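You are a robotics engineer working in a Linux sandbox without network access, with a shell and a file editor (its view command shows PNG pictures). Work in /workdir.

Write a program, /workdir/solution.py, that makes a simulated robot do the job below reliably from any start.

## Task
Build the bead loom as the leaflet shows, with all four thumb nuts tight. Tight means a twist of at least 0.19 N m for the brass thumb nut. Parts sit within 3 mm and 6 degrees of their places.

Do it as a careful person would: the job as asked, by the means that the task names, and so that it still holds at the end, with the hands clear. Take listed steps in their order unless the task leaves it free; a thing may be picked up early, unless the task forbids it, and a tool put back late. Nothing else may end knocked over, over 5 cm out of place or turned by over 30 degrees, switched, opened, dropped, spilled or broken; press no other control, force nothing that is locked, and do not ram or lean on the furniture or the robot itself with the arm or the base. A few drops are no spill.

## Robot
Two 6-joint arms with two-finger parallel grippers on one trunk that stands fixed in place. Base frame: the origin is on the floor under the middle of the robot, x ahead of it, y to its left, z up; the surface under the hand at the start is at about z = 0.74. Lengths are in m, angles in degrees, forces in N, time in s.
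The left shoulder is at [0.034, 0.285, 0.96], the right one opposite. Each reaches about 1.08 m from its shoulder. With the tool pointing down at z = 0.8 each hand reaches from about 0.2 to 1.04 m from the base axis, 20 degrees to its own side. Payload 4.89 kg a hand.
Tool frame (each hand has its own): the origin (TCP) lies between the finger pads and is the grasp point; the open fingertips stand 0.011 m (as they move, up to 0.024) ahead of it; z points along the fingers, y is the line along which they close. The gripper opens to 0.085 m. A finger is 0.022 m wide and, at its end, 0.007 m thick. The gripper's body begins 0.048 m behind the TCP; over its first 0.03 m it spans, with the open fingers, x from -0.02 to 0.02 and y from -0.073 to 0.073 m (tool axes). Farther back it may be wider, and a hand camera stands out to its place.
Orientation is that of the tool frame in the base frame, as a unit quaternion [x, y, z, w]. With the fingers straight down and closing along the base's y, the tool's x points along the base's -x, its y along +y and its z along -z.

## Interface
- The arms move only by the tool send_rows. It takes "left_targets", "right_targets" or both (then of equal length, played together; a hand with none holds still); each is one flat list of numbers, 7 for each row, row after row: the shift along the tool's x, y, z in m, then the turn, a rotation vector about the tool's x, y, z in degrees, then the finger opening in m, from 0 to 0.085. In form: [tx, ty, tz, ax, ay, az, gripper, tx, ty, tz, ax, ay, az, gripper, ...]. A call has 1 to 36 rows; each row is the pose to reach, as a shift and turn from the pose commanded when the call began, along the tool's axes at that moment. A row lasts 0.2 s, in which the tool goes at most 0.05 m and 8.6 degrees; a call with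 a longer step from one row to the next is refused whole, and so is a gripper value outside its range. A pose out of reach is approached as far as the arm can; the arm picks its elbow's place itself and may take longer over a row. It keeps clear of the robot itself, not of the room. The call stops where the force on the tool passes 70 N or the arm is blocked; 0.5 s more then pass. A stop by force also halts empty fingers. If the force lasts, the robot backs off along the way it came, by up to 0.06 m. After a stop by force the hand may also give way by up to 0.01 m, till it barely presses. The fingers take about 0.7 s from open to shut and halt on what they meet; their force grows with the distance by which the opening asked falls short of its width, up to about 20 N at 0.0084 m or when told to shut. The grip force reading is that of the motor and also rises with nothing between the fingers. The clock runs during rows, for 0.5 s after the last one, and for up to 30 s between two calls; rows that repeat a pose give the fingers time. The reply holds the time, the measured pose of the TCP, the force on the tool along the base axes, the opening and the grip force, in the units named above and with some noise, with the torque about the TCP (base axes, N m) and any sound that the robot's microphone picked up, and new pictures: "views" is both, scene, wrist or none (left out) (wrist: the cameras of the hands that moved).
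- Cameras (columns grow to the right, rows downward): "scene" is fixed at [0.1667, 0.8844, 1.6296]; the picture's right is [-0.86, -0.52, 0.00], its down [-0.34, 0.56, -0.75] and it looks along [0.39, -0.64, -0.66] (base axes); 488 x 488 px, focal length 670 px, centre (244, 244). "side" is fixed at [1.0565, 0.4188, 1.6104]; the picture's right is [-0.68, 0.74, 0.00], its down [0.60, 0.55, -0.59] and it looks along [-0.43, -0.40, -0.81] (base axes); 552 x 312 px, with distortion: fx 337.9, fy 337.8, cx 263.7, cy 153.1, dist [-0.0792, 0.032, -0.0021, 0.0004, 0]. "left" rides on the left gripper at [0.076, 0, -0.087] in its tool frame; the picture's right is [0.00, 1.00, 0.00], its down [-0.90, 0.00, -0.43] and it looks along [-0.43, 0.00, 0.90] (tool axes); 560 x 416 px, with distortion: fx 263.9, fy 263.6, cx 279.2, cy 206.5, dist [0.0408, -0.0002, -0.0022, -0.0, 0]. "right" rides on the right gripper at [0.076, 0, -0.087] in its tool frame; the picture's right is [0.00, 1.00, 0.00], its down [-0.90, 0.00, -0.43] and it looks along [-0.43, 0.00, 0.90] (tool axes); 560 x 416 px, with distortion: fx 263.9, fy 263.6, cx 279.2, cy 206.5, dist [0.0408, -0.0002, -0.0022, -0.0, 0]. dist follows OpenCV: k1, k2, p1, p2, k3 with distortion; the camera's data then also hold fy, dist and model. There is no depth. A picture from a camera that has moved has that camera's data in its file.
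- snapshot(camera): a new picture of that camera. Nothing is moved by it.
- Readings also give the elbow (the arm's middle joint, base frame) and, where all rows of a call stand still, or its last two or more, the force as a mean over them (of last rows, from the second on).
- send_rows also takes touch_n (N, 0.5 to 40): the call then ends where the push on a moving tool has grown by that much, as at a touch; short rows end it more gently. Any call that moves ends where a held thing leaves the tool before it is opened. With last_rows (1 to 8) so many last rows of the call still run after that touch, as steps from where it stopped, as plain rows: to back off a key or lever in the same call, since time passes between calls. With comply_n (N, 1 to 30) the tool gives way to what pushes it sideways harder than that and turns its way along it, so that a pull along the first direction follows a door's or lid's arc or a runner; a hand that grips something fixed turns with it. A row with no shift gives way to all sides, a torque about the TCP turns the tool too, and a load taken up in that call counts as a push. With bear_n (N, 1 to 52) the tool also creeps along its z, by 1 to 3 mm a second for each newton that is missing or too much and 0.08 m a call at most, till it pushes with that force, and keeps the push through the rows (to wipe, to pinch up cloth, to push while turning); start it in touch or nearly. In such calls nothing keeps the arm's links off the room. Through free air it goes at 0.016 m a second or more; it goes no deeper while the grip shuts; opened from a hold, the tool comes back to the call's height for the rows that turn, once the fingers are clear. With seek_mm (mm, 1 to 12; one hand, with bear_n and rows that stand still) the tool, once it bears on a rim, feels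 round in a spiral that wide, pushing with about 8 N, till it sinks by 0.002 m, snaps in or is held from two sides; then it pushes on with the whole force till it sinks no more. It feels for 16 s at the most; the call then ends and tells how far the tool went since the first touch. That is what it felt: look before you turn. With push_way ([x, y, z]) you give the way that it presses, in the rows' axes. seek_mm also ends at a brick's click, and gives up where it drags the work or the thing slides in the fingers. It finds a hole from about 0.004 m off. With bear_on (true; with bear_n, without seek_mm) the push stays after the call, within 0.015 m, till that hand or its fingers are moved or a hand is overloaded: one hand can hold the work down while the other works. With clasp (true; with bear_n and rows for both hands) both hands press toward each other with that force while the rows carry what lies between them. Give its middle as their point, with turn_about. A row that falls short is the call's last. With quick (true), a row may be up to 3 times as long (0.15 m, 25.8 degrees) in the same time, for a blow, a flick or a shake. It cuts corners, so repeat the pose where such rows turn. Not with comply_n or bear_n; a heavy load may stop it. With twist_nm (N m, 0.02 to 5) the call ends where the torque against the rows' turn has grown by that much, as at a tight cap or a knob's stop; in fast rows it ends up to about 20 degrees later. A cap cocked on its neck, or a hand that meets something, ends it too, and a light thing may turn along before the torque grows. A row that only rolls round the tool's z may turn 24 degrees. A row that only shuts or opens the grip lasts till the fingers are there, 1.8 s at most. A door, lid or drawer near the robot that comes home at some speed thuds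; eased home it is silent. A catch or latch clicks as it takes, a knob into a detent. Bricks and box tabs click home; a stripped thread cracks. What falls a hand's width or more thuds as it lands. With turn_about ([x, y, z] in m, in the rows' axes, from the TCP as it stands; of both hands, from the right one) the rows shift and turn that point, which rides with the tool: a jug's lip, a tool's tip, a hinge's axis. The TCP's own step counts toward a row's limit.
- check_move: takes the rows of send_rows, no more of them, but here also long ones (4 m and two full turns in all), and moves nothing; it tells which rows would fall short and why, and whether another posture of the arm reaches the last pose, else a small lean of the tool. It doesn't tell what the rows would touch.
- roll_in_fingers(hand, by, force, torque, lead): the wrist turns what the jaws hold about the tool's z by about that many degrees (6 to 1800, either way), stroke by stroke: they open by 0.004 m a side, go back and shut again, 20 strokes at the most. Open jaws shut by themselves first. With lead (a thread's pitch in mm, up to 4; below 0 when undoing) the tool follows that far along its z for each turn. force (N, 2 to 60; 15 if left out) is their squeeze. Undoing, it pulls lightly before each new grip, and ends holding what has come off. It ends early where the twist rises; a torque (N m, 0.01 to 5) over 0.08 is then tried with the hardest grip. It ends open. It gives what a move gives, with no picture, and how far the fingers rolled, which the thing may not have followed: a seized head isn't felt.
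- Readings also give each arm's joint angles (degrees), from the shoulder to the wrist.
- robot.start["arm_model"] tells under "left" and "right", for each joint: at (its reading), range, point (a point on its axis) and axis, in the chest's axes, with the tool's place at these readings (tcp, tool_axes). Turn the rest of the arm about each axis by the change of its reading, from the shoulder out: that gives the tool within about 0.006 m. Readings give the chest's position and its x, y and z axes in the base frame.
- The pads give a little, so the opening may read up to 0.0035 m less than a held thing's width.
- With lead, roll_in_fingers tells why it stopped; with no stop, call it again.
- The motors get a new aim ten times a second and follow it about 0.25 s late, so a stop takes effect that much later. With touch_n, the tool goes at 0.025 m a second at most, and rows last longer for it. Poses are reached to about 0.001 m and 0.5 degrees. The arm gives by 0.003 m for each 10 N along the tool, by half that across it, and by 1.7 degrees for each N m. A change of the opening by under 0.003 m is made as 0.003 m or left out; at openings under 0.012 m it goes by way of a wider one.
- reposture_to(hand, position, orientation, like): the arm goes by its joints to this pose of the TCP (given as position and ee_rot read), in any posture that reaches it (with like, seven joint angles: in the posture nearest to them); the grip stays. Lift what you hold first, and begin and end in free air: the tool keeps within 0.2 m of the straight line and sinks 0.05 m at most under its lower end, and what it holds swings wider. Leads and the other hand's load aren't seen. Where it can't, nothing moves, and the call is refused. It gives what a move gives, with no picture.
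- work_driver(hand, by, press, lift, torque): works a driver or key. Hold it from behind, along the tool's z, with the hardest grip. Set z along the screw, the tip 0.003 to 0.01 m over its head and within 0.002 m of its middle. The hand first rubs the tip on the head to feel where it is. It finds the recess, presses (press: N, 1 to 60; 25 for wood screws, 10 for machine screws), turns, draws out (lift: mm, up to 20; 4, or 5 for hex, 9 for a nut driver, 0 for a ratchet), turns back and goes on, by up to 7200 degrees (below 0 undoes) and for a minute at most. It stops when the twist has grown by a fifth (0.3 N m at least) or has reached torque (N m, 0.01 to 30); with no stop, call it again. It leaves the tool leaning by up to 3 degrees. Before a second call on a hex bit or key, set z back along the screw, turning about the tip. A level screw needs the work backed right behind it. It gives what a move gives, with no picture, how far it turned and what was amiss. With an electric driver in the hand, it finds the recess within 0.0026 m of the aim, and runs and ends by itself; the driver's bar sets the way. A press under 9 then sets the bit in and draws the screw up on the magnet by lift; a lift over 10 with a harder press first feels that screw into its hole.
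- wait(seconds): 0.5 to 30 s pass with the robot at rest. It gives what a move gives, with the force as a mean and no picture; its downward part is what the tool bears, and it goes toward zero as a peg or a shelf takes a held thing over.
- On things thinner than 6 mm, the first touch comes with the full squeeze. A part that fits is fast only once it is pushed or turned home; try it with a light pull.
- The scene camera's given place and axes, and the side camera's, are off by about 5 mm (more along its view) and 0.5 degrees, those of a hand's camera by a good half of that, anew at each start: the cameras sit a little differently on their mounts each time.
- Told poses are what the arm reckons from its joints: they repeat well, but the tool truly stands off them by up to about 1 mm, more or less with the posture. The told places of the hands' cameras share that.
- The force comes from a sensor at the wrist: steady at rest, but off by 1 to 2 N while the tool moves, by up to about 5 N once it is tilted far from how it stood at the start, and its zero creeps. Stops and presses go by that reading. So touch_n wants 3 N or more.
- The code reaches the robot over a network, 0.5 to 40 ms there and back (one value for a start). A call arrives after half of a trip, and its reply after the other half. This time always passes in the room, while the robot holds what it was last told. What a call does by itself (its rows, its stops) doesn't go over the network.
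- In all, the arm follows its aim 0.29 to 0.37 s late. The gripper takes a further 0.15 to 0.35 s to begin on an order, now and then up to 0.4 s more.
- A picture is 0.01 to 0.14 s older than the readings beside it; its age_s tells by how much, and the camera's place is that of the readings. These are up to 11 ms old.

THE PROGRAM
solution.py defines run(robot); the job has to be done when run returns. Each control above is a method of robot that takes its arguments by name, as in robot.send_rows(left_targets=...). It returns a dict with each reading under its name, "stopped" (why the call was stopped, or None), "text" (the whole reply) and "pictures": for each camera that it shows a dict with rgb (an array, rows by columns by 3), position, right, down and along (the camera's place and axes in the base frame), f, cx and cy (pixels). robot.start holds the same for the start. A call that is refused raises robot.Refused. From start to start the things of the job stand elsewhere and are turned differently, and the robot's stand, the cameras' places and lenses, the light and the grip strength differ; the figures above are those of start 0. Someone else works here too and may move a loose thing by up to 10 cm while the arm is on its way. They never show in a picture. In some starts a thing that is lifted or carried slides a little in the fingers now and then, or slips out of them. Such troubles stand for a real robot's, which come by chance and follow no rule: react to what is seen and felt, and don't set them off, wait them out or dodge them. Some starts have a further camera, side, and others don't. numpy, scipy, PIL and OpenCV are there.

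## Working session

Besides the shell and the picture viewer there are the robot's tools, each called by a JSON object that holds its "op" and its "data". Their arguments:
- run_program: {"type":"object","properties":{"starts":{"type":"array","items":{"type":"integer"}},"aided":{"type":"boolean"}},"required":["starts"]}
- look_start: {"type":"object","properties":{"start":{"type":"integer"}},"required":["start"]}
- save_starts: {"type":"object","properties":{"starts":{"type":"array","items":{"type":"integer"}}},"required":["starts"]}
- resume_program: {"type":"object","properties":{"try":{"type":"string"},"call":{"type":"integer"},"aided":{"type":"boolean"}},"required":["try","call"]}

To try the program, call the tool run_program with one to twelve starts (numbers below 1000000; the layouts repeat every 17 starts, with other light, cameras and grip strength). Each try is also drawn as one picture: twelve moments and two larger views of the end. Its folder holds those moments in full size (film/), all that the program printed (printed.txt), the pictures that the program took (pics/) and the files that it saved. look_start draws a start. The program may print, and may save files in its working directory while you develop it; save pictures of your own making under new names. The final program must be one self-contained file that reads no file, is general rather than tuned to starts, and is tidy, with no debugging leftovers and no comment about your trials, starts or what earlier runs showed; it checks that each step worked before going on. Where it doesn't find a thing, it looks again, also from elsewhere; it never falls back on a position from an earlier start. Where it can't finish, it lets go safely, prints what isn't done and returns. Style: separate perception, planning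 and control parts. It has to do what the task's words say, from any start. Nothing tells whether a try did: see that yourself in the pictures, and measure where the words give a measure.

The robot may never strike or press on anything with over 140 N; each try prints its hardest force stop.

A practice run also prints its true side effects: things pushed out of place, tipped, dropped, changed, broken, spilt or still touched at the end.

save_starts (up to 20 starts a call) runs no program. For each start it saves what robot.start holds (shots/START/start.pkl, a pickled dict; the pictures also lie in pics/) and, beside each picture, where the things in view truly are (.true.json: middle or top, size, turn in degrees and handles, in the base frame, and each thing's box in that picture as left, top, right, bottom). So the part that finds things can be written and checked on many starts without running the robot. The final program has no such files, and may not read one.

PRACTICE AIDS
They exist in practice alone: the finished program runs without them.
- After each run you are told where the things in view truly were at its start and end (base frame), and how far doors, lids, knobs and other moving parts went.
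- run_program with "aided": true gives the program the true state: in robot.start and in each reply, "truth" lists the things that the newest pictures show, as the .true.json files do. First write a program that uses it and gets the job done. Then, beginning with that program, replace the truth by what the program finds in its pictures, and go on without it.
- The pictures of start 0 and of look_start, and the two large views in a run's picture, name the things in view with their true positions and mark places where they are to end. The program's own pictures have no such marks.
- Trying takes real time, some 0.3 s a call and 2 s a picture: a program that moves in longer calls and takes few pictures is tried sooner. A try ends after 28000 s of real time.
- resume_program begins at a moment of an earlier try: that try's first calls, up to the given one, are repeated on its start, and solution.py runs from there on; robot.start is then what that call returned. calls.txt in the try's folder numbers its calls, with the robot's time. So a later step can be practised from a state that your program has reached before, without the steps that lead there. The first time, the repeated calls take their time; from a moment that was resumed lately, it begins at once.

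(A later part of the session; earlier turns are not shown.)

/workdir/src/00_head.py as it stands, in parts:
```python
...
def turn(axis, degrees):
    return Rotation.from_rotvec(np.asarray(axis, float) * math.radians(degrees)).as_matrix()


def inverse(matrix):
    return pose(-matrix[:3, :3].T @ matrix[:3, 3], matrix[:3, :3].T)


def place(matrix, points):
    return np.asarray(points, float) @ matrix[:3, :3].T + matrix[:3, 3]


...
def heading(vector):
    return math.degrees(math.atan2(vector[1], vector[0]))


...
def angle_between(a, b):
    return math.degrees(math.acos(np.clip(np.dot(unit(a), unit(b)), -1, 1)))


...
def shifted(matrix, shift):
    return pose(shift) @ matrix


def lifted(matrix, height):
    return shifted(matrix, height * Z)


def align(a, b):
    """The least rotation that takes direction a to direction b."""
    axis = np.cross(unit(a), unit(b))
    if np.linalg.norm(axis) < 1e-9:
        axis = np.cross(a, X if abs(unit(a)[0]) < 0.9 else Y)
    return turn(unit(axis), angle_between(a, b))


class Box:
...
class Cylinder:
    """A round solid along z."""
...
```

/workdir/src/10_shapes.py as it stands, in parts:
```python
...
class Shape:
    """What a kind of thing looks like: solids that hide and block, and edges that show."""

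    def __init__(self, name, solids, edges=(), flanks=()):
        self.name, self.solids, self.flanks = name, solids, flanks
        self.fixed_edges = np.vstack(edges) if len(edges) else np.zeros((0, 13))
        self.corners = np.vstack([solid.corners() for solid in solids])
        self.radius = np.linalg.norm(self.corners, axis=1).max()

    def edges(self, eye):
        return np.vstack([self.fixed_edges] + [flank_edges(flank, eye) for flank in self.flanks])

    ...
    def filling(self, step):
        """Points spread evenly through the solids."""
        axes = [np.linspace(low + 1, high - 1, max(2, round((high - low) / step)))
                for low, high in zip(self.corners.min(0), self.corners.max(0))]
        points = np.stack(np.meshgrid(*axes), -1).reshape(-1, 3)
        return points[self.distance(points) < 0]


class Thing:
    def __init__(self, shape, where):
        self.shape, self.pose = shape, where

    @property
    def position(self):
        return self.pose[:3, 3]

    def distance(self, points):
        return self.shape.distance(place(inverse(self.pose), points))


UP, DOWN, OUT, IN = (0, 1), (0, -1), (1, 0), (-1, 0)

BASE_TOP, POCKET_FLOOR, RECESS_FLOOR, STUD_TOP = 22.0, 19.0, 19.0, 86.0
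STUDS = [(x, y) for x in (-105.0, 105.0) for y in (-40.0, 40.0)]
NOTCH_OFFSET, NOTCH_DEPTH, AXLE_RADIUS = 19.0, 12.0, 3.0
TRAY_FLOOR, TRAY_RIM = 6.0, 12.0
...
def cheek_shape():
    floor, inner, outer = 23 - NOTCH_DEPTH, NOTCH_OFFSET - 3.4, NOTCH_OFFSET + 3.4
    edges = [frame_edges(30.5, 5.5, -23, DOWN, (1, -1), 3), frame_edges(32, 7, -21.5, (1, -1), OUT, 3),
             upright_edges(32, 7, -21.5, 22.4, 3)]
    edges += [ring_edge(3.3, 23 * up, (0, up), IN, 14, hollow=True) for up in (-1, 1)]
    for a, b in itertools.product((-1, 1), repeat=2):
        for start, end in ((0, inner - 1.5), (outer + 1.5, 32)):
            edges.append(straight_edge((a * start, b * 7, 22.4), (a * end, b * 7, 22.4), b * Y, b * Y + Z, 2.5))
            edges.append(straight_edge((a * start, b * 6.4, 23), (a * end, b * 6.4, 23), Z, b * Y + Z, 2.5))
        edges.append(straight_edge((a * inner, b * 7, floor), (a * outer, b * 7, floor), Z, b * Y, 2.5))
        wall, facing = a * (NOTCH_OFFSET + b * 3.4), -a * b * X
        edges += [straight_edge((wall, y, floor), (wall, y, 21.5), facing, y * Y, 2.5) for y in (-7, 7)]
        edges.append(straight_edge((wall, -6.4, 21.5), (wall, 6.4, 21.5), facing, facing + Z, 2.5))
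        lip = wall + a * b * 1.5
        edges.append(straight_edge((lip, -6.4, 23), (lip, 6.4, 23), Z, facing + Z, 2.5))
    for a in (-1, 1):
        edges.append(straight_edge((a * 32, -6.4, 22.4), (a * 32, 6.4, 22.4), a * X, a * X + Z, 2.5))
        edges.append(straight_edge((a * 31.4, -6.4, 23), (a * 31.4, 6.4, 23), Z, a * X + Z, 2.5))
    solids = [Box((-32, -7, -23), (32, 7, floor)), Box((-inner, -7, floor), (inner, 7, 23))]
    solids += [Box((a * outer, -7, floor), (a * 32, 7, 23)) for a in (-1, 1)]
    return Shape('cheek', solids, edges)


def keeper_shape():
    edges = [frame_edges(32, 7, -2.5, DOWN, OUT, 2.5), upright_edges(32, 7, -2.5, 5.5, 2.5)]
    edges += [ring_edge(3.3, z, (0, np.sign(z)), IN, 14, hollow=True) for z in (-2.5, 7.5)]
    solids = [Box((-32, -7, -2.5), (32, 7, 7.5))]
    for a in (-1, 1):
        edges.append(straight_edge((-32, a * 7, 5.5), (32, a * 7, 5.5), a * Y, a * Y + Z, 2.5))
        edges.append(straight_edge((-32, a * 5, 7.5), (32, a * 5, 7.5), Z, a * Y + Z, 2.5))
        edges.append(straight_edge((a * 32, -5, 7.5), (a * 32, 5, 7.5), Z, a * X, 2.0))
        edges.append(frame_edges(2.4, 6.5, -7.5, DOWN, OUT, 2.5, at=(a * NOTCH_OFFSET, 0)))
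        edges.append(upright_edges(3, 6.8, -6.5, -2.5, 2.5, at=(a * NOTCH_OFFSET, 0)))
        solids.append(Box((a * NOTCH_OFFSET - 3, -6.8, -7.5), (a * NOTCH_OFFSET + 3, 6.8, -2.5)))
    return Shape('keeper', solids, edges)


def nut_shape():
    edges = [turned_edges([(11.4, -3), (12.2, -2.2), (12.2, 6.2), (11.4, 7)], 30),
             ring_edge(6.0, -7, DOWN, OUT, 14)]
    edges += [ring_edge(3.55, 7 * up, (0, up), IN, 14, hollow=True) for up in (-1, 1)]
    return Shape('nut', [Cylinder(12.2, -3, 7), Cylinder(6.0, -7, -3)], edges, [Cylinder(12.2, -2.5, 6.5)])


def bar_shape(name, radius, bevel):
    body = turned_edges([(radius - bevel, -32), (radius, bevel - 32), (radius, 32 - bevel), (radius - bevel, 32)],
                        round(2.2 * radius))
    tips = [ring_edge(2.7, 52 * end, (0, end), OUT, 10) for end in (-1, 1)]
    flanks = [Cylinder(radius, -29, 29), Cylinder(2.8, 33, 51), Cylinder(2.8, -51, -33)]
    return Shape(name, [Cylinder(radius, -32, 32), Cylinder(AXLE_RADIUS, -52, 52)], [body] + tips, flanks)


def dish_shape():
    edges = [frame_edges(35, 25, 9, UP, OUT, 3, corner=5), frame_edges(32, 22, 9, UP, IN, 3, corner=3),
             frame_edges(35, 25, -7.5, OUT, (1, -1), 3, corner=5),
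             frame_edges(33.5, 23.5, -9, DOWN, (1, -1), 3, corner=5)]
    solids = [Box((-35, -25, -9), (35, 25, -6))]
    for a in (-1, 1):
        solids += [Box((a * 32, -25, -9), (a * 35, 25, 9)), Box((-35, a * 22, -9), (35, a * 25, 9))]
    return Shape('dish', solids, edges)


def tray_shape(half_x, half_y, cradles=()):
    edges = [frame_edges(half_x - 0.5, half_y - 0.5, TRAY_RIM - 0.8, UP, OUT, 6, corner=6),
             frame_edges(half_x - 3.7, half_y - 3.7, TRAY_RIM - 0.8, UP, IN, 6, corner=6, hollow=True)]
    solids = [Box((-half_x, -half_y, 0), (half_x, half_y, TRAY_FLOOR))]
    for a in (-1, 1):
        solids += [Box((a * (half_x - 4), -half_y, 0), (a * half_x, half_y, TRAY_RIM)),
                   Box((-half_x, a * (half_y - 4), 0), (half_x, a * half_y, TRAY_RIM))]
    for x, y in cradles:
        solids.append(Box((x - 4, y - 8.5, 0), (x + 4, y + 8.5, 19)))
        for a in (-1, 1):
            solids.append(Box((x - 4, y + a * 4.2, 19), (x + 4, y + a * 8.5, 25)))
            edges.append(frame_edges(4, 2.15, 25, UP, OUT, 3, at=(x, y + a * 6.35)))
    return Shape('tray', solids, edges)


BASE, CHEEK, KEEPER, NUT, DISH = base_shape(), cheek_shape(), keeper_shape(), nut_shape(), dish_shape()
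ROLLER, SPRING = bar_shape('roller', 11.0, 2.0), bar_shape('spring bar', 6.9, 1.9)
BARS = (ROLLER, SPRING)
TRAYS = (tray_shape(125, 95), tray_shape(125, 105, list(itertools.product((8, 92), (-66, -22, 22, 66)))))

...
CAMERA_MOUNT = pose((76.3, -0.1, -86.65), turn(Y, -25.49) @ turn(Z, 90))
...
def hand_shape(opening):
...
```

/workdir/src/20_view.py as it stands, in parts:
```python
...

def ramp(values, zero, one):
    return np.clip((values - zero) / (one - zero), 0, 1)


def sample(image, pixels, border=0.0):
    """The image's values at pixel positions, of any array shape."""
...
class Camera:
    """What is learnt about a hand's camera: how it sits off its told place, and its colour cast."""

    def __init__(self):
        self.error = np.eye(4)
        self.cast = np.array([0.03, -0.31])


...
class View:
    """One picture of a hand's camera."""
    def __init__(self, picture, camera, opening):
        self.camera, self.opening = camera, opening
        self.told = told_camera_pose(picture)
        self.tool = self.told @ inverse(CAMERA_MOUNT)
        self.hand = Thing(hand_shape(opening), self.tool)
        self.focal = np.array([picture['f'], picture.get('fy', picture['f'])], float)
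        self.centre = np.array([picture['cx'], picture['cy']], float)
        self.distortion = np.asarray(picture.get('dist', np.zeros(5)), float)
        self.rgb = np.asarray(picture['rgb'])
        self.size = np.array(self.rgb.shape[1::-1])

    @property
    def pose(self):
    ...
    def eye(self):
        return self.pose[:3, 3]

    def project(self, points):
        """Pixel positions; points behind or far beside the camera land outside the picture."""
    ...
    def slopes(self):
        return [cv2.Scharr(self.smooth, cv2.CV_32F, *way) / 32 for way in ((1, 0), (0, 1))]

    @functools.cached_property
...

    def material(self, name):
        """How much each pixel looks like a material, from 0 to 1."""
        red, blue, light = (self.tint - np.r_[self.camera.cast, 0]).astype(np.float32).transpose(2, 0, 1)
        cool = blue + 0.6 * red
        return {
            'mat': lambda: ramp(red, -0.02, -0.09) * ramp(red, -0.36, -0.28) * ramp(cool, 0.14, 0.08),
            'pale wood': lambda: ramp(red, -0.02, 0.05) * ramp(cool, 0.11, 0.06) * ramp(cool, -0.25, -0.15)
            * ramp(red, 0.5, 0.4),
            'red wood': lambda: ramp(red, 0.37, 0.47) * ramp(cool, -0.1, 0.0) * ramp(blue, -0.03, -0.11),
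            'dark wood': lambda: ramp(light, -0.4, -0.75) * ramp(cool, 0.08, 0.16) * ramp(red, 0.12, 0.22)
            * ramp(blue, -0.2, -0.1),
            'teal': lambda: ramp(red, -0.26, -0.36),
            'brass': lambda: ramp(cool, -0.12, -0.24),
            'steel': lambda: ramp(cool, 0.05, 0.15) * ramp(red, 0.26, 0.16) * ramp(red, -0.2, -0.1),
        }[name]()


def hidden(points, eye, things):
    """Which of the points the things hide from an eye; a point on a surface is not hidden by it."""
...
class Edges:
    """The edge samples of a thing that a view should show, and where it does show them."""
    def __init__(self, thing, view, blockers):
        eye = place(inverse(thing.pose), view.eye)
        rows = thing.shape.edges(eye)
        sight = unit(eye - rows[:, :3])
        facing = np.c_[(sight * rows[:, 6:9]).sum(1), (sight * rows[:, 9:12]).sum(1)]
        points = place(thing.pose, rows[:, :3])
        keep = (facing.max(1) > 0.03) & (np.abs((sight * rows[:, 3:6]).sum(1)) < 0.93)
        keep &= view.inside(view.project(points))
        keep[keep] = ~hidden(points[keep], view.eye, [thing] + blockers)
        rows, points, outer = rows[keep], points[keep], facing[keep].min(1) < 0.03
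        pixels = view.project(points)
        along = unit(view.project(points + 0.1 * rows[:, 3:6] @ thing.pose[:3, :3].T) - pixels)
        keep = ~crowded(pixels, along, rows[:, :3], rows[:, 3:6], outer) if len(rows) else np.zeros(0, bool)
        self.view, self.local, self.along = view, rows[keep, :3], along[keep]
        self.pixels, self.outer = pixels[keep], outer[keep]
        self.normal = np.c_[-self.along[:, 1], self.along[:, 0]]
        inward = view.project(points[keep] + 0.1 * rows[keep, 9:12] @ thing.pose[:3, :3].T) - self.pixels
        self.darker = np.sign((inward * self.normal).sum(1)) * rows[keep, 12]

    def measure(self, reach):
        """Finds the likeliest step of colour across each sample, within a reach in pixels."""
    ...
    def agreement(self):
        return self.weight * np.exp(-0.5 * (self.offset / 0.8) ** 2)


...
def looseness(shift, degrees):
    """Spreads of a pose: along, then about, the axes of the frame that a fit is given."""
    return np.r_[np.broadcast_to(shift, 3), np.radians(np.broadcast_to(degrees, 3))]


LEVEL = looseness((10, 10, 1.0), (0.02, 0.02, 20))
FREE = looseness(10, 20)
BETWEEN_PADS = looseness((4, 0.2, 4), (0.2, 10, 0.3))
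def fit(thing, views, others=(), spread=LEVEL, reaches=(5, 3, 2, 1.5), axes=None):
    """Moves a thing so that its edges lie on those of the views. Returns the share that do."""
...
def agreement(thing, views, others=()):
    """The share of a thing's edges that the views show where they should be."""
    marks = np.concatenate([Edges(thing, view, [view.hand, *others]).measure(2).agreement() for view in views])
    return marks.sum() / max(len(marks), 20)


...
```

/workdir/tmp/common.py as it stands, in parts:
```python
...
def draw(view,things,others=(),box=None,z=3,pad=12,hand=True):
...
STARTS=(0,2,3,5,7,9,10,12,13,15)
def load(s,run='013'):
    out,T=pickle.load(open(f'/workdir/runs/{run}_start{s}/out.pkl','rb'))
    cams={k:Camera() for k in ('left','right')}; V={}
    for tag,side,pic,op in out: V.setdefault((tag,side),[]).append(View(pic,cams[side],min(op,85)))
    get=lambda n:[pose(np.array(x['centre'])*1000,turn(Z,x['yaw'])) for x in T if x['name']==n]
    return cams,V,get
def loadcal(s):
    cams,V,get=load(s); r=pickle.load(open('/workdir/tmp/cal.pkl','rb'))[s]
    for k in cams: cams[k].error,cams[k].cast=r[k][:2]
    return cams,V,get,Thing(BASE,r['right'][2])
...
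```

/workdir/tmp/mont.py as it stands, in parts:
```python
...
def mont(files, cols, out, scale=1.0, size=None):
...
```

View /workdir/tmp/a.png

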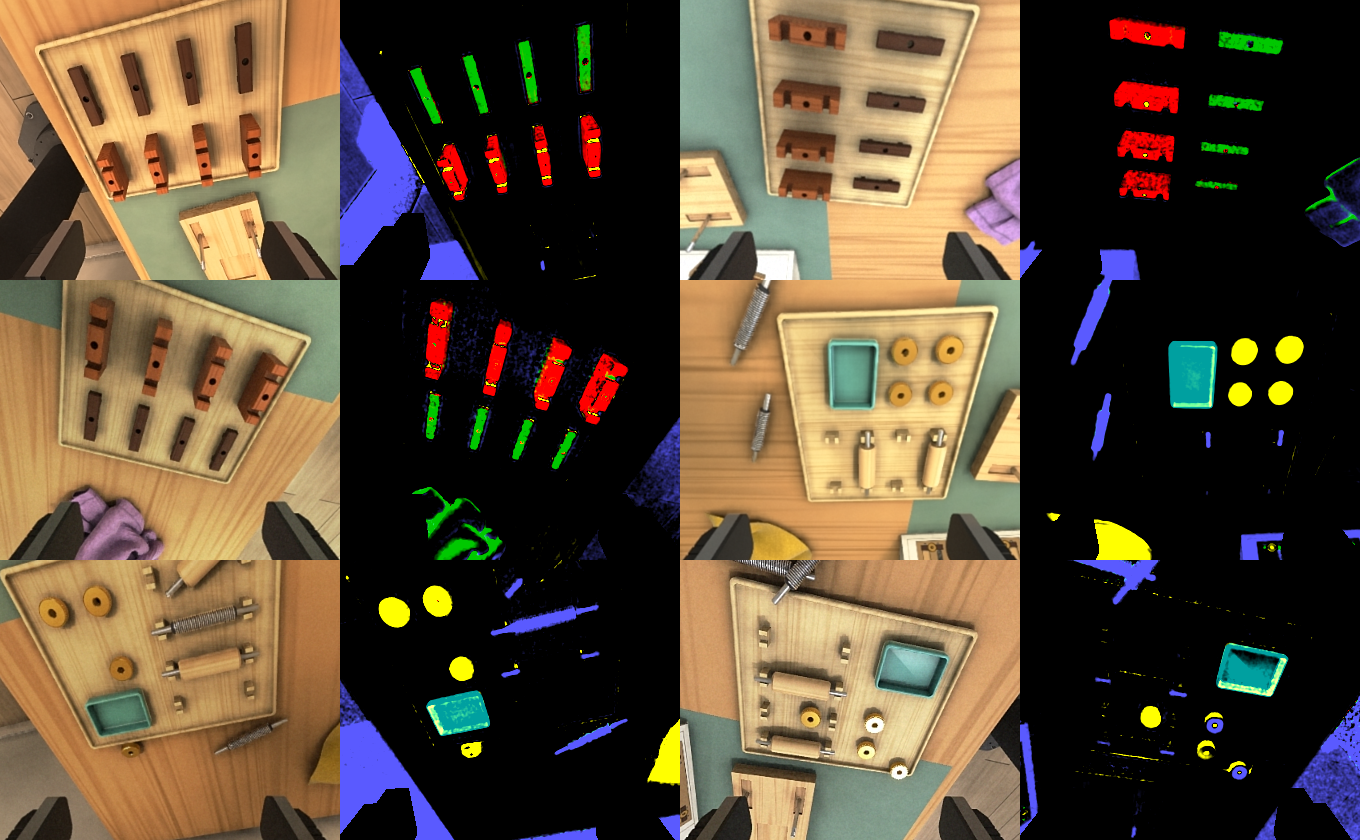

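```bash
cd /workdir && python - <<'E'
s=open('src/10_shapes.py').read()
s=s.replace('''    def __init__(self, name, solids, edges=(), flanks=()):
        self.name, self.solids, self.flanks = name, solids, flanks
''','''    def __init__(self, name, solids, edges=(), flanks=(), material=None, coloured=None):
        self.name, self.solids, self.flanks = name, solids, flanks
        self.material, self.coloured = material, coloured or solids
''')
s=s.replace("return Shape('cheek', solids, edges)","return Shape('cheek', solids, edges, material='red wood', coloured=[Box((-32, -7, -23), (32, 7, 23))])")
s=s.replace("return Shape('keeper', solids, edges)","return Shape('keeper', solids, edges, material='dark wood')")
s=s.replace("edges, [Cylinder(12.2, -2.5, 6.5)])","edges, [Cylinder(12.2, -2.5, 6.5)], 'brass')")
s=s.replace("def bar_shape(name, radius, bevel):","def bar_shape(name, radius, bevel, coloured=None):")
s=s.replace("    return Shape(name, [Cylinder(radius, -32, 32), Cylinder(AXLE_RADIUS, -52, 52)], [body] + tips, flanks)",
"    solids = [Cylinder(radius, -32, 32), Cylinder(AXLE_RADIUS, -52, 52)]\n    return Shape(name, solids, [body] + tips, flanks, 'steel', coloured)")
s=s.replace("return Shape('dish', solids, edges)","return Shape('dish', solids, edges, material='teal', coloured=[Box((-35, -25, -9), (35, 25, 9))])")
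s=s.replace("ROLLER, SPRING = bar_shape('roller', 11.0, 2.0), bar_shape('spring bar', 6.9, 1.9)",
"ROLLER = bar_shape('roller', 11.0, 2.0, [Cylinder(AXLE_RADIUS, 34, 52), Cylinder(AXLE_RADIUS, -52, -34)])\nSPRING = bar_shape('spring bar', 6.9, 1.9)")
s=s.replace("def tray_shape(half_x, half_y, cradles=()):\n","def tray_shape(cradles=()):\n    half_x, half_y = 125, 105\n")
s=s.replace("TRAYS = (tray_shape(125, 95), tray_shape(125, 105, list(itertools.product((8, 92), (-66, -22, 22, 66)))))",
"PLAIN_TRAY, BAR_TRAY = tray_shape(), tray_shape(list(itertools.product((8, 92), (-66, -22, 22, 66))))\nLEAFLET = Shape('leaflet', [Box((0, -212, 0), (260, 212, 300))])\nLEAFLET_LEAN = 31.0")
open('src/10_shapes.py','w').write(s)
s=open('src/20_view.py').read()
s=s.replace('''    """What is learnt about a hand's camera: how it sits off its told place, and its colour cast."""

    def __init__(self):
        self.error = np.eye(4)
        self.cast = np.array([0.03, -0.31])
''','''    """What is learnt about a hand's camera: how it and its arm stand off their told places, and its colour cast."""

    def __init__(self):
        self.error, self.bias = np.eye(4), np.zeros(3)
        self.cast = np.array([0.04, -0.29])
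''')
s=s.replace('''        self.tool = self.told @ inverse(CAMERA_MOUNT)
        self.hand = Thing(hand_shape(opening), self.tool)
''','''        self.hand_shape = hand_shape(opening)
''')
s=s.replace('''    @property
    def pose(self):
        return self.told @ self.camera.error
''','''    @property
    def pose(self):
        return shifted(self.told, self.camera.bias) @ self.camera.error

    @property
    def tool(self):
        return shifted(self.told, self.camera.bias) @ inverse(CAMERA_MOUNT)

    @property
    def hand(self):
        return Thing(self.hand_shape, self.tool)
''')
a=s.index("            'pale wood'"); b=s.index("            'red wood'")
s=s[:a]+"            'paper': lambda: ramp(np.abs(red), 0.12, 0.07) * ramp(blue, 0.04, 0.1) * ramp(light, -0.15, 0.05),\n"+s[b:]
s=s.replace("'teal': lambda: ramp(red, -0.26, -0.36)","'teal': lambda: ramp(red - 0.5 * blue, -0.27, -0.36)")
open('src/20_view.py','w').write(s)
E
cat > src/30_search.py <<'E'


# ============================================================================ perception: finding things

TABLE_GUESS = 740.0
WORK_AREA = ((340, -720), (1000, 720))
EDGE_BINS = 12


class Grid:
    """A box of space cut into cells, and what some views show at each cell."""

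    def __init__(self, views, low, high, step):
        self.views, self.low, self.step = views, np.array(low, float), step
        axes = [np.arange(a, b + step / 2, step) for a, b in zip(low, high)]
        points = np.stack(np.meshgrid(*axes, indexing='ij'), -1)
        self.pixels = [view.project(points).astype(np.float32) for view in views]
        self.seen = [sample(view.clear, pixels) for view, pixels in zip(views, self.pixels)]
        self.witnesses = sum(self.seen)

    def material(self, name, least_witnesses=1.0):
        total = sum(sample(view.material(name), pixels) * seen
                    for view, pixels, seen in zip(self.views, self.pixels, self.seen))
        return total / np.maximum(self.witnesses, least_witnesses)

    def edge_directions(self):
        """For a flat grid: how clearly an edge runs near each cell, for each direction of its normal."""
        total = np.zeros(self.witnesses.shape[:2] + (EDGE_BINS,), np.float32)
        for view, pixels, seen in zip(self.views, self.pixels, self.seen):
            flat = sample(view.smooth, pixels[:, :, 0])
            slope_x, slope_y = np.gradient(flat, axis=(0, 1))
            usable = cv2.erode(seen[:, :, 0], np.ones((5, 5), np.uint8))
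            for k in range(EDGE_BINS):
                cos, sin = math.cos(k * np.pi / EDGE_BINS), math.sin(k * np.pi / EDGE_BINS)
                across = np.linalg.norm(cos * slope_x + sin * slope_y, axis=2)
                along = np.linalg.norm(sin * slope_x - cos * slope_y, axis=2)
                total[..., k] += cv2.dilate(ramp(across - 2.5 * along, 1, 12) * usable, np.ones((3, 3), np.uint8))
        return total / np.maximum(self.witnesses, 1)


def best_matches(evidence, templates, count, apart):
    """Slides templates over evidence[x, y, layer] and returns the best (score, cell, template index).

    A template is (cell offsets, weights, the layers that its middle may take).
    """
    margin = max(np.abs(offsets).max() for offsets, _, _ in templates)
    padded = np.pad(evidence.astype(np.float32).transpose(2, 0, 1), margin)
    width, depth = evidence.shape[:2]
    best, which, layer = np.full((width, depth), -1.0), np.zeros((width, depth), int), np.zeros((width, depth), int)
    for index, (offsets, weights, layers) in enumerate(templates):
        score = np.zeros((len(layers), width, depth), np.float32)
        for (x, y, z), weight in zip(offsets + margin, np.float32(weights)):
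            score += weight * padded[z + layers[0]:z + layers[-1] + 1, x:x + width, y:y + depth]
        better = score.max(0) > best
        best[better], which[better], layer[better] = score.max(0)[better], index, score.argmax(0)[better] + layers[0]
    peaks = np.argwhere((best == ndimage.maximum_filter(best, 2 * apart + 1)) & (best > 0))
    found = [(best[x, y], np.array([x, y, layer[x, y]]), which[x, y]) for x, y in peaks]
    return sorted(found, key=lambda match: -match[0])[:count]


def thinned(rows, count):
    return rows[np.random.default_rng(0).permutation(len(rows))[:count]]


def flat_candidates(shape, height, views, table, area=WORK_AREA, count=5):
    """Likely poses of a large level thing, from its edges at a height above the table."""
    grid = Grid(views, (*area[0], table + height), (*area[1], table + height), 2.0)
    evidence = cv2.GaussianBlur(grid.edge_directions(), (0, 0), 1.0)[::2, ::2]
    rows = thinned(shape.fixed_edges, 90)
    yaws, templates = np.arange(0, 180, 2.5), []
    for yaw in yaws:
        points, tangents = rows[:, :3] @ turn(Z, yaw).T, rows[:, 3:6] @ turn(Z, yaw).T
        bins = np.round((np.arctan2(tangents[:, 1], tangents[:, 0]) / np.pi + 0.5) * EDGE_BINS) % EDGE_BINS
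        templates.append((np.c_[np.round(points[:, :2] / 4), bins].astype(int), np.full(len(rows), 1 / len(rows)), [0]))
    return [(score, Thing(shape, pose((*(grid.low[:2] + 4 * cell[:2]), table), turn(Z, yaws[index]))))
            for score, cell, index in best_matches(evidence, templates, count, 10)]


def find_leaflet(views, table):
    """The leaning leaflet, as a white sheet with no white in front of it or beside it."""
    grid = Grid(views, (500, -600, table), (1250, 600, table + 260), 10.0)
    sheet = [(0, y, z) for y in np.linspace(-200, 200, 15) for z in (10, 40, 90, 150)]
    round_it = [(-25, y, 15) for y in np.linspace(-200, 200, 15)] + [(0, y, z) for y in (-235, 235) for z in (10, 30, 50)]
    weights = np.r_[np.full(len(sheet), 1 / len(sheet)), np.full(len(round_it), -1 / len(round_it))]
    rotations = [turn(Z, yaw) @ turn(Y, LEAFLET_LEAN) for yaw in range(-45, 46, 3)]
    templates = [(np.round(np.array(sheet + round_it) @ rotation.T / 10).astype(int), weights, [0])
                 for rotation in rotations]
    for score, cell, index in best_matches(grid.material('paper'), templates, 1, 5):
        if score > 0.25:
            return Thing(LEAFLET, pose(grid.low + 10 * cell, rotations[index]))
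    return None


def resting_rotations(shape):
    """The ways in which a part may lie, as far as a coarse look tells them apart."""
    if shape is NUT:
        return [np.eye(3)] + [turn(Z, yaw) @ turn(X, 90) for yaw in range(0, 180, 30)]
    if shape in BARS:
        return [turn(Z, yaw) @ turn(Y, 90 + pitch) for yaw in range(0, 180, 6) for pitch in (0, -8, 8)]
    rolls = (0, 90) if shape is CHEEK else (0,)
    return [turn(Z, yaw) @ turn(X, roll) for yaw in np.arange(0, 180, 7.5) for roll in rolls]


def look_alikes(shape):
    """Turns of a part that change its outline little."""
    if shape is NUT:
        tilts = [np.eye(3)] + [turn(Z, yaw) @ turn(X, 35) for yaw in range(0, 360, 60)]
        return tilts + [turn(X, 180)]
    if shape in BARS:
        return [np.eye(3)]
    return [turn(X, roll) for roll in ((0, 180, 90, -90) if shape is KEEPER else (0, 180))]


@functools.cache
def part_templates(shape, step, highest):
    """For each resting rotation: cells that show the part's colour, and cells round it that don't."""
    templates, reach = [], math.ceil((shape.radius + 8) / step)
    cells = np.stack(np.meshgrid(*[np.arange(-reach, reach + 1)] * 3), -1).reshape(-1, 3)
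    for rotation in resting_rotations(shape):
        heights = shape.corners @ rotation[2]
        near = cells[(cells[:, 2] * step >= heights.min()) & (cells[:, 2] * step <= heights.max())]
        near = near[shape.distance(near * step @ rotation) < 12]
        distance = np.min([solid.distance(near * step @ rotation) for solid in shape.coloured], axis=0)
        inside = thinned(near[distance < -0.5], 40)
        beside = (near[:, 2] >= np.median(inside[:, 2])) & (near[:, 2] <= inside[:, 2].max())
        outside = thinned(near[beside & (distance > 3) & (distance < (30 if shape is ROLLER else 8))], 40)
        weights = np.r_[np.full(len(inside), 1 / len(inside)), np.full(len(outside), -1 / len(outside))]
        layers = range(round(-heights.min() / step), round((highest - heights.min()) / step) + 1)
        templates.append((np.vstack([inside, outside]), weights, layers))
    return templates


def part_candidates(grid, shape, highest, count):
    """Likely poses of a kind of part whose underside is at most so high above the grid's floor."""
    rotations = resting_rotations(shape)
    matches = best_matches(grid.material(shape.material, min(1.5, len(grid.views))),
                           part_templates(shape, grid.step, highest), count, 3)
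    return [(score, Thing(shape, pose(grid.low + grid.step * cell, rotations[index])))
            for score, cell, index in matches]
E
cat > tmp/d1.py <<'E'
exec(open('/workdir/tmp/common.py').read())
for s in STARTS:
    cams,V,get=load(s); O=V['over','left']+V['over','right']; t=time.time()
    tb=get('loom base')[0]
    c=flat_candidates(BASE,BASE_TOP,O,740); t1=time.time()-t
    print(s,'base',[(round(float(q),2),round(float(np.linalg.norm((b.position-tb[:3,3])[:2])))) for q,b in c[:3]],end=' ')
    c=flat_candidates(PLAIN_TRAY,TRAY_RIM,O,740)
    print('tray',[(round(float(q),2),*b.position[:2].astype(int).tolist()) for q,b in c[:4]],end=' ')
    t=time.time(); l=find_leaflet(O,740); print('leaf',l and (l.position[:2],round(heading(l.pose[:3,0]))),round(t1,1),round(time.time()-t,1))
E
python tmp/d1.py
```

```text
0 base [(0.89, 3), (0.63, 511), (0.58, 445)] tray [(0.95, 692, 280), (0.83, 712, -316), (0.65, 612, -552), (0.59, 480, -300)] leaf (array([890., -40.]), 0) 0.6 0.1
2 base [(0.87, 3), (0.57, 446), (0.56, 567)] tray [(0.9, 760, 252), (0.86, 708, -368), (0.54, 536, 324), (0.52, 536, 244)] leaf (array([ 970., -230.]), 30) 0.6 0.1
3 base [(0.8, 5), (0.57, 534), (0.57, 633)] tray [(0.88, 720, -412), (0.87, 724, 192), (0.67, 608, -184), (0.65, 632, 184)] leaf (array([ 900., -130.]), 0) 0.5 0.1
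5 base [(0.79, 2), (0.63, 398), (0.62, 502)] tray [(0.96, 660, 344), (0.87, 712, -272), (0.68, 612, -500), (0.65, 552, 340)] leaf (array([850., -50.]), 0) 0.5 0.1
7 base [(0.81, 3), (0.57, 242), (0.57, 505)] tray [(0.92, 724, 240), (0.88, 704, -376), (0.6, 628, -148), (0.54, 808, -148)] leaf (array([ 940., -180.]), 27) 0.5 0.1
9 base [(0.88, 2), (0.65, 363), (0.64, 457)] tray [(0.99, 560, -372), (0.96, 548, 240), (0.58, 524, 452), (0.58, 560, -300)] leaf (array([1070.,  270.]), 6) 0.5 0.1
10 base [(0.8, 0), (0.65, 272), (0.64, 254)] tray [(0.97, 512, 324), (0.87, 556, -272), (0.69, 472, -492), (0.65, 592, -492)] leaf (array([730., -40.]), 0) 0.5 0.1
12 base [(0.81, 2), (0.59, 437), (0.58, 87)] tray [(0.96, 660, 384), (0.87, 720, -220), (0.7, 624, -456), (0.66, 620, 0)] leaf (array([880.,  70.]), 0) 0.6 0.1
13 base [(0.87, 6), (0.57, 488), (0.57, 239)] tray [(0.92, 764, 240), (0.84, 760, -352), (0.62, 504, 360), (0.62, 664, -116)] leaf (array([1030., -210.]), 30) 0.6 0.1
15 base [(0.84, 4), (0.62, 234), (0.62, 276)] tray [(0.92, 664, -372), (0.89, 620, 212), (0.64, 716, -144), (0.62, 608, -164)] leaf (array([ 830., -190.]), 3) 0.5 0.1
```

```bash
cd /workdir && python - <<'E'
exec(open('/workdir/tmp/common.py').read())
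ims=[]
for s in (2,9,13):
    cams,V,get=load(s); O=V['over','left']+V['over','right']; l=find_leaflet(O,740)
    for v in (O[1],O[3]):
        im=v.rgb[:,:,::-1].copy(); cv2.polylines(im,[v.project(place(l.pose,[(0,-212,0),(0,212,0),(0,212,300),(0,-212,300)])).astype(np.int32)],True,(0,0,255),2)
        ims+=[im,np.dstack([(v.material('paper')*v.clear*255).astype(np.uint8)]*3)]
mont(ims,4,'tmp/a.png',.5)
E
```

```text
(no output)
```

View /workdir/tmp/a.png

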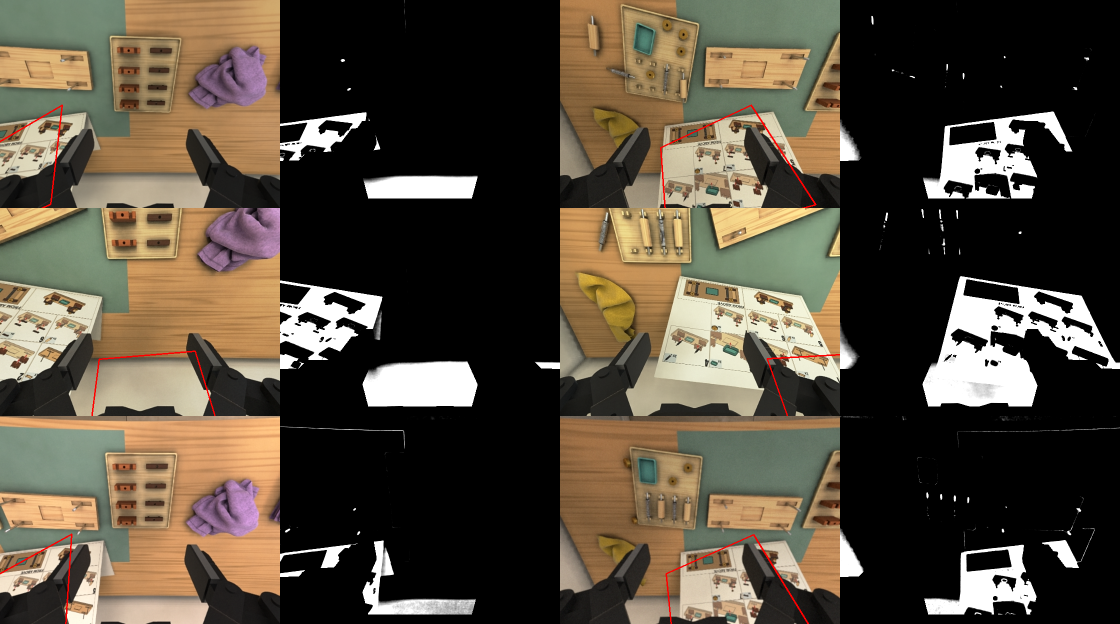

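```bash
cd /workdir && python - <<'E'
s=open('src/20_view.py').read()
s=s.replace("""            'paper': lambda: ramp(np.abs(red), 0.12, 0.07) * ramp(blue, 0.04, 0.1) * ramp(light, -0.15, 0.05),
""","""            'paper': lambda: cv2.morphologyEx(
                cv2.medianBlur(ramp(np.abs(red), 0.12, 0.07) * ramp(blue, 0.04, 0.1) * ramp(light, -0.15, 0.05), 3),
                cv2.MORPH_CLOSE, np.ones((45, 45), np.uint8)),
""")
open('src/20_view.py','w').write(s)
s=open('src/30_search.py').read()
a=s.index("    sheet = [(0, y, z)"); b=s.index("    rotations = [turn(Z, yaw) @ turn(Y, LEAFLET")
s=s[:a]+'''    along = np.linspace(-195, 195, 14)
    sheet = [(0, y, z) for y in along for z in (12, 40, 90)]
    round_it = [(-15, y, 8) for y in along] * 2 + [(0, y, z) for y in (-230, 230) for z in (5, 15, 25, 35)] * 2
    weights = np.r_[np.full(len(sheet), 1 / len(sheet)), np.full(len(round_it), -1 / len(round_it))]
'''+s[b:]
s=s.replace("best_matches(grid.material('paper'), templates, 1, 5):\n        if score > 0.25:","best_matches(grid.material('paper') - 0.5 * (grid.witnesses > 0), templates, 1, 5):\n        if score > 0.5:")
s+='''

def overlap(thing, others):
    """The share of a thing that would lie inside others."""
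    points = place(thing.pose, core_points(thing.shape))
    return max([(other.distance(points) < -1).mean() for other in others], default=0.0)


@functools.cache
def core_points(shape):
    return thinned(shape.filling(3.0), 150)


def colour_share(thing, views, others=()):
    """How much of what should show a part's colour does show it."""
    points = core_points(thing.shape) if thing.shape is not ROLLER else np.outer(np.r_[-50:-35, 36:51], Z)
    points, shares = place(thing.pose, points), []
    for view in views:
        pixels = view.project(points)
        shown = (sample(view.clear, pixels) > 0.99) & ~hidden(points, view.eye, others)
        shares.append(sample(view.material(thing.shape.material), pixels[shown]))
    return np.concatenate(shares).sum() / max(sum(map(len, shares)), len(points) / 2)


def levelled(thing):
    """The pose with a slight tilt taken out, or None where the thing plainly leans."""
    axes = thing.pose[:3, :3].T
    if thing.shape in BARS:
        tilted, straight = axes[2], axes[2] * (1, 1, 0)
    else:
        tilted = axes[np.abs(axes[:, 2]).argmax()]
        straight = Z * np.sign(tilted[2])
    if angle_between(tilted, straight) > (2.0 if thing.shape in BARS else 6.0):
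        return None
    return pose(thing.position, align(tilted, straight) @ axes.T)


def refine(thing, views, others, reaches=(4, 2.5, 1.5)):
    """Fits a loose part in any attitude, and lays it level if it nearly is."""
    thing.quality = fit(thing, views, others, FREE, reaches)
    if levelled(thing) is not None:
        thing.pose = levelled(thing)
        thing.quality = fit(thing, views, others, UPRIGHT, (1.5,))
    return thing


def detect_parts(views, area, table, wanted, fixed, highest=26):
    """The loose parts in an area: at most wanted[shape] of each kind, none of them inside a fixed thing."""
    grid = Grid(views, (*area[0], table), (*area[1], table + highest + 48), 3.0)
    found = []
    for shape, count in wanted.items():
        options = []
        for score, guess in part_candidates(grid, shape, highest, 2 * count + 2) if count else ():
            if score < 0.25 or overlap(guess, found + options) > 0.3:
                continue
            trials = [Thing(shape, guess.pose @ pose(rotation=change)) for change in look_alikes(shape)]
            best = max((refine(trial, views, fixed + found) for trial in trials),
                       key=lambda trial: trial.quality + 0.03 * trial.pose[2, 2])
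            best.score, best.colour = score, colour_share(best, views, fixed + found)
            if best.quality > LEAST_QUALITY and best.colour > 0.3 and overlap(best, fixed + found + options) < 0.2:
                options.append(best)
        found += sorted(options, key=lambda part: -part.quality - part.score)[:count]
    return found
'''
s=s.replace("EDGE_BINS = 12\n","EDGE_BINS = 12\nLEAST_QUALITY = 0.2\n")
open('src/30_search.py','w').write(s)
s=open('src/20_view.py').read()
s=s.replace("FREE = looseness(10, 20)","UPRIGHT = looseness(10, (0.02, 0.02, 20))\nFREE = looseness(10, 20)")
s=s.replace('''    def material(self, name):
        """How much each pixel looks like a material, from 0 to 1."""
''','''    def material(self, name):
        """How much each pixel looks like a material, from 0 to 1."""
        key = (name, *self.camera.cast)
        if key not in self.materials:
            self.materials[key] = self.classify(name)
        return self.materials[key]

    def classify(self, name):
''').replace("        self.size = np.array(self.rgb.shape[1::-1])\n","        self.size = np.array(self.rgb.shape[1::-1])\n        self.materials = {}\n")
s=s.replace('''        self.pixels, self.outer = pixels[keep], outer[keep]
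''','''        self.pixels, self.plain = pixels[keep], np.where(outer[keep] | (rows[keep, 12] > 0), 1.0, 0.3)
''')
s=s.replace('''    marks = np.concatenate([Edges(thing, view, [view.hand, *others]).measure(2).agreement() for view in views])
    return marks.sum() / max(len(marks), 20)''','''    seen = [Edges(thing, view, [view.hand, *others]).measure(2) for view in views]
    return sum(edges.agreement() @ edges.plain for edges in seen) / max(sum(edges.plain.sum() for edges in seen), 15)''')
open('src/20_view.py','w').write(s)
E
cat > tmp/d2.py <<'E'
exec(open('/workdir/tmp/common.py').read())
NAMES={CHEEK:'loom cheek',KEEPER:'axle keeper',DISH:'bead dish',SPRING:'spring bar',ROLLER:'warp roller',NUT:'brass thumb nut'}
ims=[]
for s in STARTS:
    cams,V,get,base=loadcal(s); O=V['over','left']+V['over','right']; l=find_leaflet(O,740)
    print(s,'leaf',l and (l.position[:2],round(heading(l.pose[:3,0]))),end=' ')
    for _,tray in flat_candidates(PLAIN_TRAY,TRAY_RIM,O,740,count=2):
        side='left' if tray.position[1]>0 else 'right'; W=V['inspect',side]; t=time.time()
        q=fit(tray,W,[],UPRIGHT,(6,4,2,1.5))
        c=tray.position[:2]; P=detect_parts(W,(c-200,c+200),740+(side=='right'),{CHEEK:4,KEEPER:4,DISH:1,SPRING:2,ROLLER:2,NUT:4},[base])
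        print(f'| tray {q:.2f} z{tray.position[2]:.0f} {time.time()-t:.0f}s',end=' ')
        for p in P:
            T=get(NAMES[p.shape]); e=min(np.linalg.norm(x[:3,3]-p.position) for x in T)
            tilt=abs(90-angle_between(p.pose[:3,2],Z)) if p.shape in BARS else angle_between(p.pose[:3,2],Z)
            if side=='right' or s in (0,12) or e>2 or tilt>1: print(f'{p.shape.name[:2]}({p.score*100:.0f},{p.quality*100:.0f},{p.colour*100:.0f} e{e:.0f}'+(f' t{tilt:.0f})' if tilt>.5 else ')'),end=' ')
        print('n',len(P),end=' ')
        if side=='right': ims.append(draw(W[1],P+[tray],P,box=(110,0,450,300),z=1.3))
    print()
mont(ims[:9],3,'tmp/a.png')
E
python tmp/d2.py
```

```text
0 leaf (array([900., -50.]), 3) | tray 0.87 z739 4s ch(68,91,86 e2) ch(65,91,76 e2) ch(74,79,77 e2 t180) ch(68,44,84 e4 t180) ke(83,93,80 e1) ke(80,95,70 e1) ke(79,93,74 e1) ke(78,93,70 e1) sp(66,29,86 e639 t5) ro(52,26,88 e676) n 10 | tray 0.85 z741 3s di(94,71,81 e2) sp(84,41,89 e1) sp(83,40,88 e2) ro(81,29,100 e279 t4) ro(78,25,97 e241) nu(95,68,98 e45 t9) nu(92,69,93 e2 t8) nu(74,60,68 e1 t10) nu(74,56,68 e49 t23) n 9 
2 leaf (array([ 910., -160.]), 9) | tray 0.88 z740 3s ke(78,88,63 e1 t7) sp(55,32,80 e444 t13) sp(28,34,36 e786 t9) ro(42,20,57 e742 t8) n 11 | tray 0.87 z741 4s di(96,54,85 e1 t172) sp(76,55,75 e3 t3) sp(78,45,78 e3 t9) ro(71,72,81 e1 t3) ro(65,65,97 e2) nu(93,71,99 e2) nu(98,65,99 e1) nu(90,68,99 e51 t7) nu(93,64,95 e44 t15) n 9 
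3 leaf (array([ 920., -130.]), 0) | tray 0.87 z742 3s di(98,48,81 e8 t10) sp(84,50,80 e5) sp(79,48,77 e4) ro(79,78,81 e1) ro(76,77,81 e1) nu(92,66,99 e88 t6) nu(92,60,100 e0) nu(73,60,70 e58 t12) nu(70,59,68 e1) n 9 | tray 0.83 z739 3s ch(73,81,77 e2) ch(67,85,74 e2) ch(72,77,84 e2) ch(67,76,82 e3) sp(66,35,92 e470 t2) sp(44,44,85 e478 t8) ro(58,41,62 e453 t14) ro(62,22,79 e529 t7) n 12 
5 leaf (array([860., -30.]), 0) | tray 0.61 z735 3s ch(65,85,84 e2) ch(68,77,79 e1 t180) sp(48,24,93 e468 t10) n 9 | tray 0.90 z740 3s di(98,39,76 e2) sp(80,64,76 e0) sp(78,55,79 e2) ro(73,73,78 e1) ro(69,72,72 e1) nu(91,70,98 e124 t39) nu(91,61,96 e2 t31) nu(75,70,69 e2) nu(72,59,70 e69 t11) n 9 
7 leaf (array([ 910., -130.]), 0) | tray 0.88 z740 3s ke(77,90,67 e1 t7) sp(50,27,93 e439) sp(44,32,91 e503 t5) ro(68,24,84 e522 t12) ro(57,30,75 e630 t8) n 12 | tray 0.89 z741 3s di(99,76,85 e1 t169) sp(83,56,79 e4 t2) sp(85,43,80 e0) ro(64,73,83 e1 t3) ro(68,31,87 e251) nu(92,72,94 e44) nu(90,69,97 e1 t15) nu(88,69,92 e1 t7) nu(74,69,68 e79) n 9 
9 leaf (array([760., -90.]), -9) | tray 0.84 z741 3s di(99,54,80 e4 t166) sp(88,65,83 e4) sp(82,45,86 e1 t2) ro(79,78,86 e1) ro(79,75,84 e1) nu(94,71,98 e149 t35) nu(94,62,97 e1) nu(75,65,69 e1) nu(69,70,69 e55 t8) n 9 | tray 0.58 z737 3s ch(61,82,66 e0 t180) sp(48,21,88 e484 t7) sp(43,25,61 e508 t3) ro(50,29,75 e601 t3) ro(52,25,59 e518 t4) n 12 
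10 leaf (array([740., -60.]), 0) | tray 0.68 z734 3s ch(67,85,72 e1 t180) ke(75,86,62 e1 t7) sp(49,37,93 e462 t4) sp(60,23,88 e477) n 10 | tray 0.87 z741 3s di(95,61,76 e3) sp(80,50,83 e4 t2) sp(84,38,83 e2 t2) ro(69,35,98 e140 t3) ro(70,32,98 e257) nu(94,64,96 e1 t8) nu(91,64,95 e130 t34) nu(91,62,95 e119 t41) nu(68,70,65 e2) n 9 
12 leaf (array([900.,  90.]), 0) | tray 0.68 z734 3s ch(67,84,75 e1) ch(71,79,83 e1) ch(61,87,70 e1) ch(69,75,83 e2) ke(74,93,56 e1) ke(83,83,72 e1) ke(78,87,60 e1 t9) ke(78,79,65 e0) sp(47,39,93 e615 t3) n 9 | tray 0.88 z741 3s di(97,73,85 e2 t169) sp(77,50,85 e1) sp(75,52,81 e4 t10) ro(80,40,100 e166) ro(79,34,100 e125) nu(97,77,98 e1 t6) nu(81,70,82 e61) nu(75,72,70 e82) nu(67,59,69 e1 t10) n 9 
13 leaf (array([ 960., -100.]), 9) | tray 0.64 z735 3s sp(49,35,70 e423 t3) sp(51,28,64 e667) ro(56,38,75 e457 t5) ro(60,23,59 e509) n 12 | tray 0.83 z741 3s di(98,62,85 e1) sp(74,55,76 e2) sp(78,44,76 e3 t2) ro(66,28,79 e246 t9) ro(65,25,88 e257 t10) nu(92,61,97 e1 t37) nu(96,57,99 e0) nu(88,53,98 e191 t33) nu(74,44,68 e67 t38) n 9 
15 leaf (array([ 820., -170.]), -3) | tray 0.58 z736 3s ke(79,79,64 e2 t8) sp(48,35,92 e447 t5) n 9 | tray 0.64 z736 3s di(97,73,83 e3 t173) sp(85,58,85 e3) sp(87,50,84 e5 t2) ro(81,76,83 e1) ro(81,24,63 e244 t12) nu(91,66,96 e135 t29) nu(88,62,100 e200) nu(71,53,66 e3 t28) nu(70,50,64 e5 t40) n 9 
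```

```bash
cd /workdir && cat > tmp/d3.py <<'E'
exec(open('/workdir/tmp/common.py').read())
ims=[]
for s in (13,0):
    cams,V,get,base=loadcal(s); W=V['inspect','right']
    for name,shape in (('brass thumb nut',NUT),('bead dish',DISH)):
        t=Thing(shape,lifted(get(name)[0],1.0)); q=fit(t,W,[],UPRIGHT,(3,2,1.5)); p=t.position.copy()
        f=refine(Thing(shape,t.pose.copy()),W,[])
        print(s,name,round(q,2),(p-get(name)[0][:3,3]).round(1),round(f.quality,2),round(angle_between(f.pose[:3,2],Z)))
        for v in W:
            c=np.round(v.project(t.position)).astype(int); r=20 if shape is NUT else 44
            ims.append(draw(v,[t],box=(*(c-r),*(c+r)),z=110/r))
mont(ims,6,'tmp/a.png')
E
python tmp/d3.py
```

```text
13 brass thumb nut 0.57 [-0.5 -0.2 -0.2] 0.59 10
13 bead dish 0.62 [-0.6 -0.1  0.6] 0.62 0
0 brass thumb nut 0.63 [ 1.   1.3 -0.3] 0.67 7
0 bead dish 0.71 [0.7 1.8 0.6] 0.72 0
```

View /workdir/tmp/a.png

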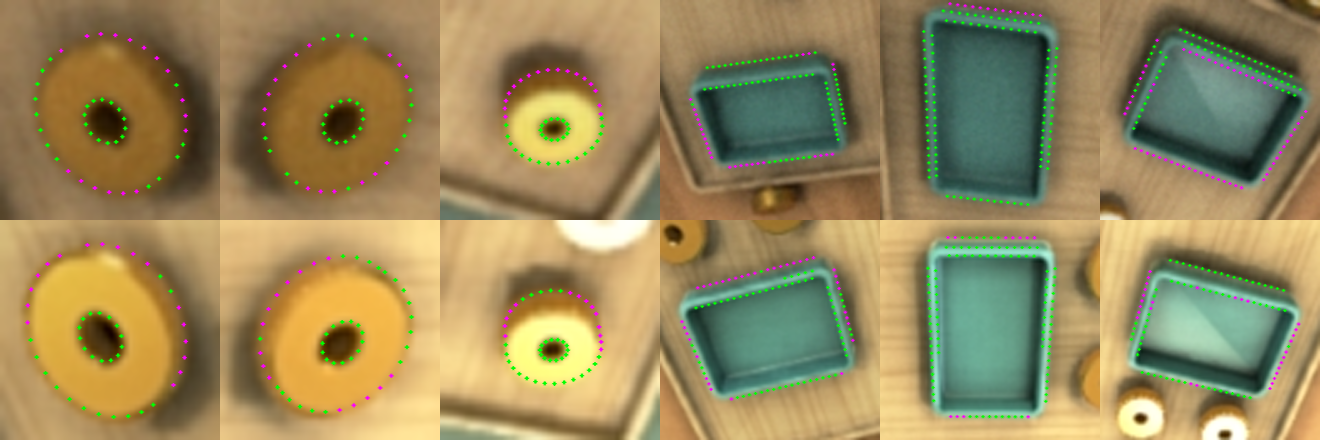

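```bash
cd /workdir && python - <<'E'
s=open('src/20_view.py').read()
s=s.replace('''        return [cv2.Scharr(self.smooth, cv2.CV_32F, *way) / 32 for way in ((1, 0), (0, 1))]
''','''        """Changes of colour along columns and rows; a change of hue counts more than mere shade."""
        hue = (self.smooth + 10) / np.linalg.norm(self.smooth + 10, axis=2, keepdims=True)
        slopes = [cv2.Scharr(self.smooth, cv2.CV_32F, *way) / 32 for way in ((1, 0), (0, 1))]
        return [HUE_GAIN * slope - (HUE_GAIN - 0.9) * hue * (slope * hue).sum(2, keepdims=True) for slope in slopes]
''').replace("def ramp(values","HUE_GAIN = 3.0\n\n\ndef ramp(values")
s=s.replace("""            'steel': lambda: ramp(cool, 0.05, 0.15) * ramp(red, 0.26, 0.16) * ramp(red, -0.2, -0.1),""",
"""            'steel': lambda: cv2.morphologyEx(ramp(cool, 0.05, 0.15) * ramp(red, 0.26, 0.16) * ramp(red, -0.2, -0.1),
                                              cv2.MORPH_TOPHAT, np.ones((29, 29), np.uint8)),""")
open('src/20_view.py','w').write(s)
E
cat > tmp/d4.py <<'E'
exec(open('/workdir/tmp/common.py').read())
o=pickle.load(open('runs/006_start16/out.pkl','rb')); S={x.name:x for x in (CHEEK,KEEPER,DISH,SPRING,ROLLER,NUT,BASE)}
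ims=[];cnt={}
for tag,side,pic,op,err,th in o:
    c=Camera(); c.error=err; v=View(pic,c,op); t=Thing(S[th[0][0]],th[0][1]); k=(tag,t.shape.name); cnt[k]=cnt.get(k,0)+1
    if (k,cnt[k]) in ((('held','dish'),1),(('after','dish'),1),(('held','keeper'),2),(('after','keeper'),4),(('after','spring bar'),1),(('after','roller'),1)):
        q=fit(t,[v],[],UPRIGHT,(3,2,1.5)); print(k,round(q,2))
        im=draw(v,[t],z=1); z=min(440/im.shape[0],440/im.shape[1]); ims.append(draw(v,[t],z=z))
mont(ims,3,'tmp/a.png')
E
python tmp/d4.py
```

```text
('held', 'dish') 0.54
('after', 'dish') 0.86
('after', 'spring bar') 0.63
('after', 'roller') 0.75
('held', 'keeper') 0.56
('after', 'keeper') 0.59
```

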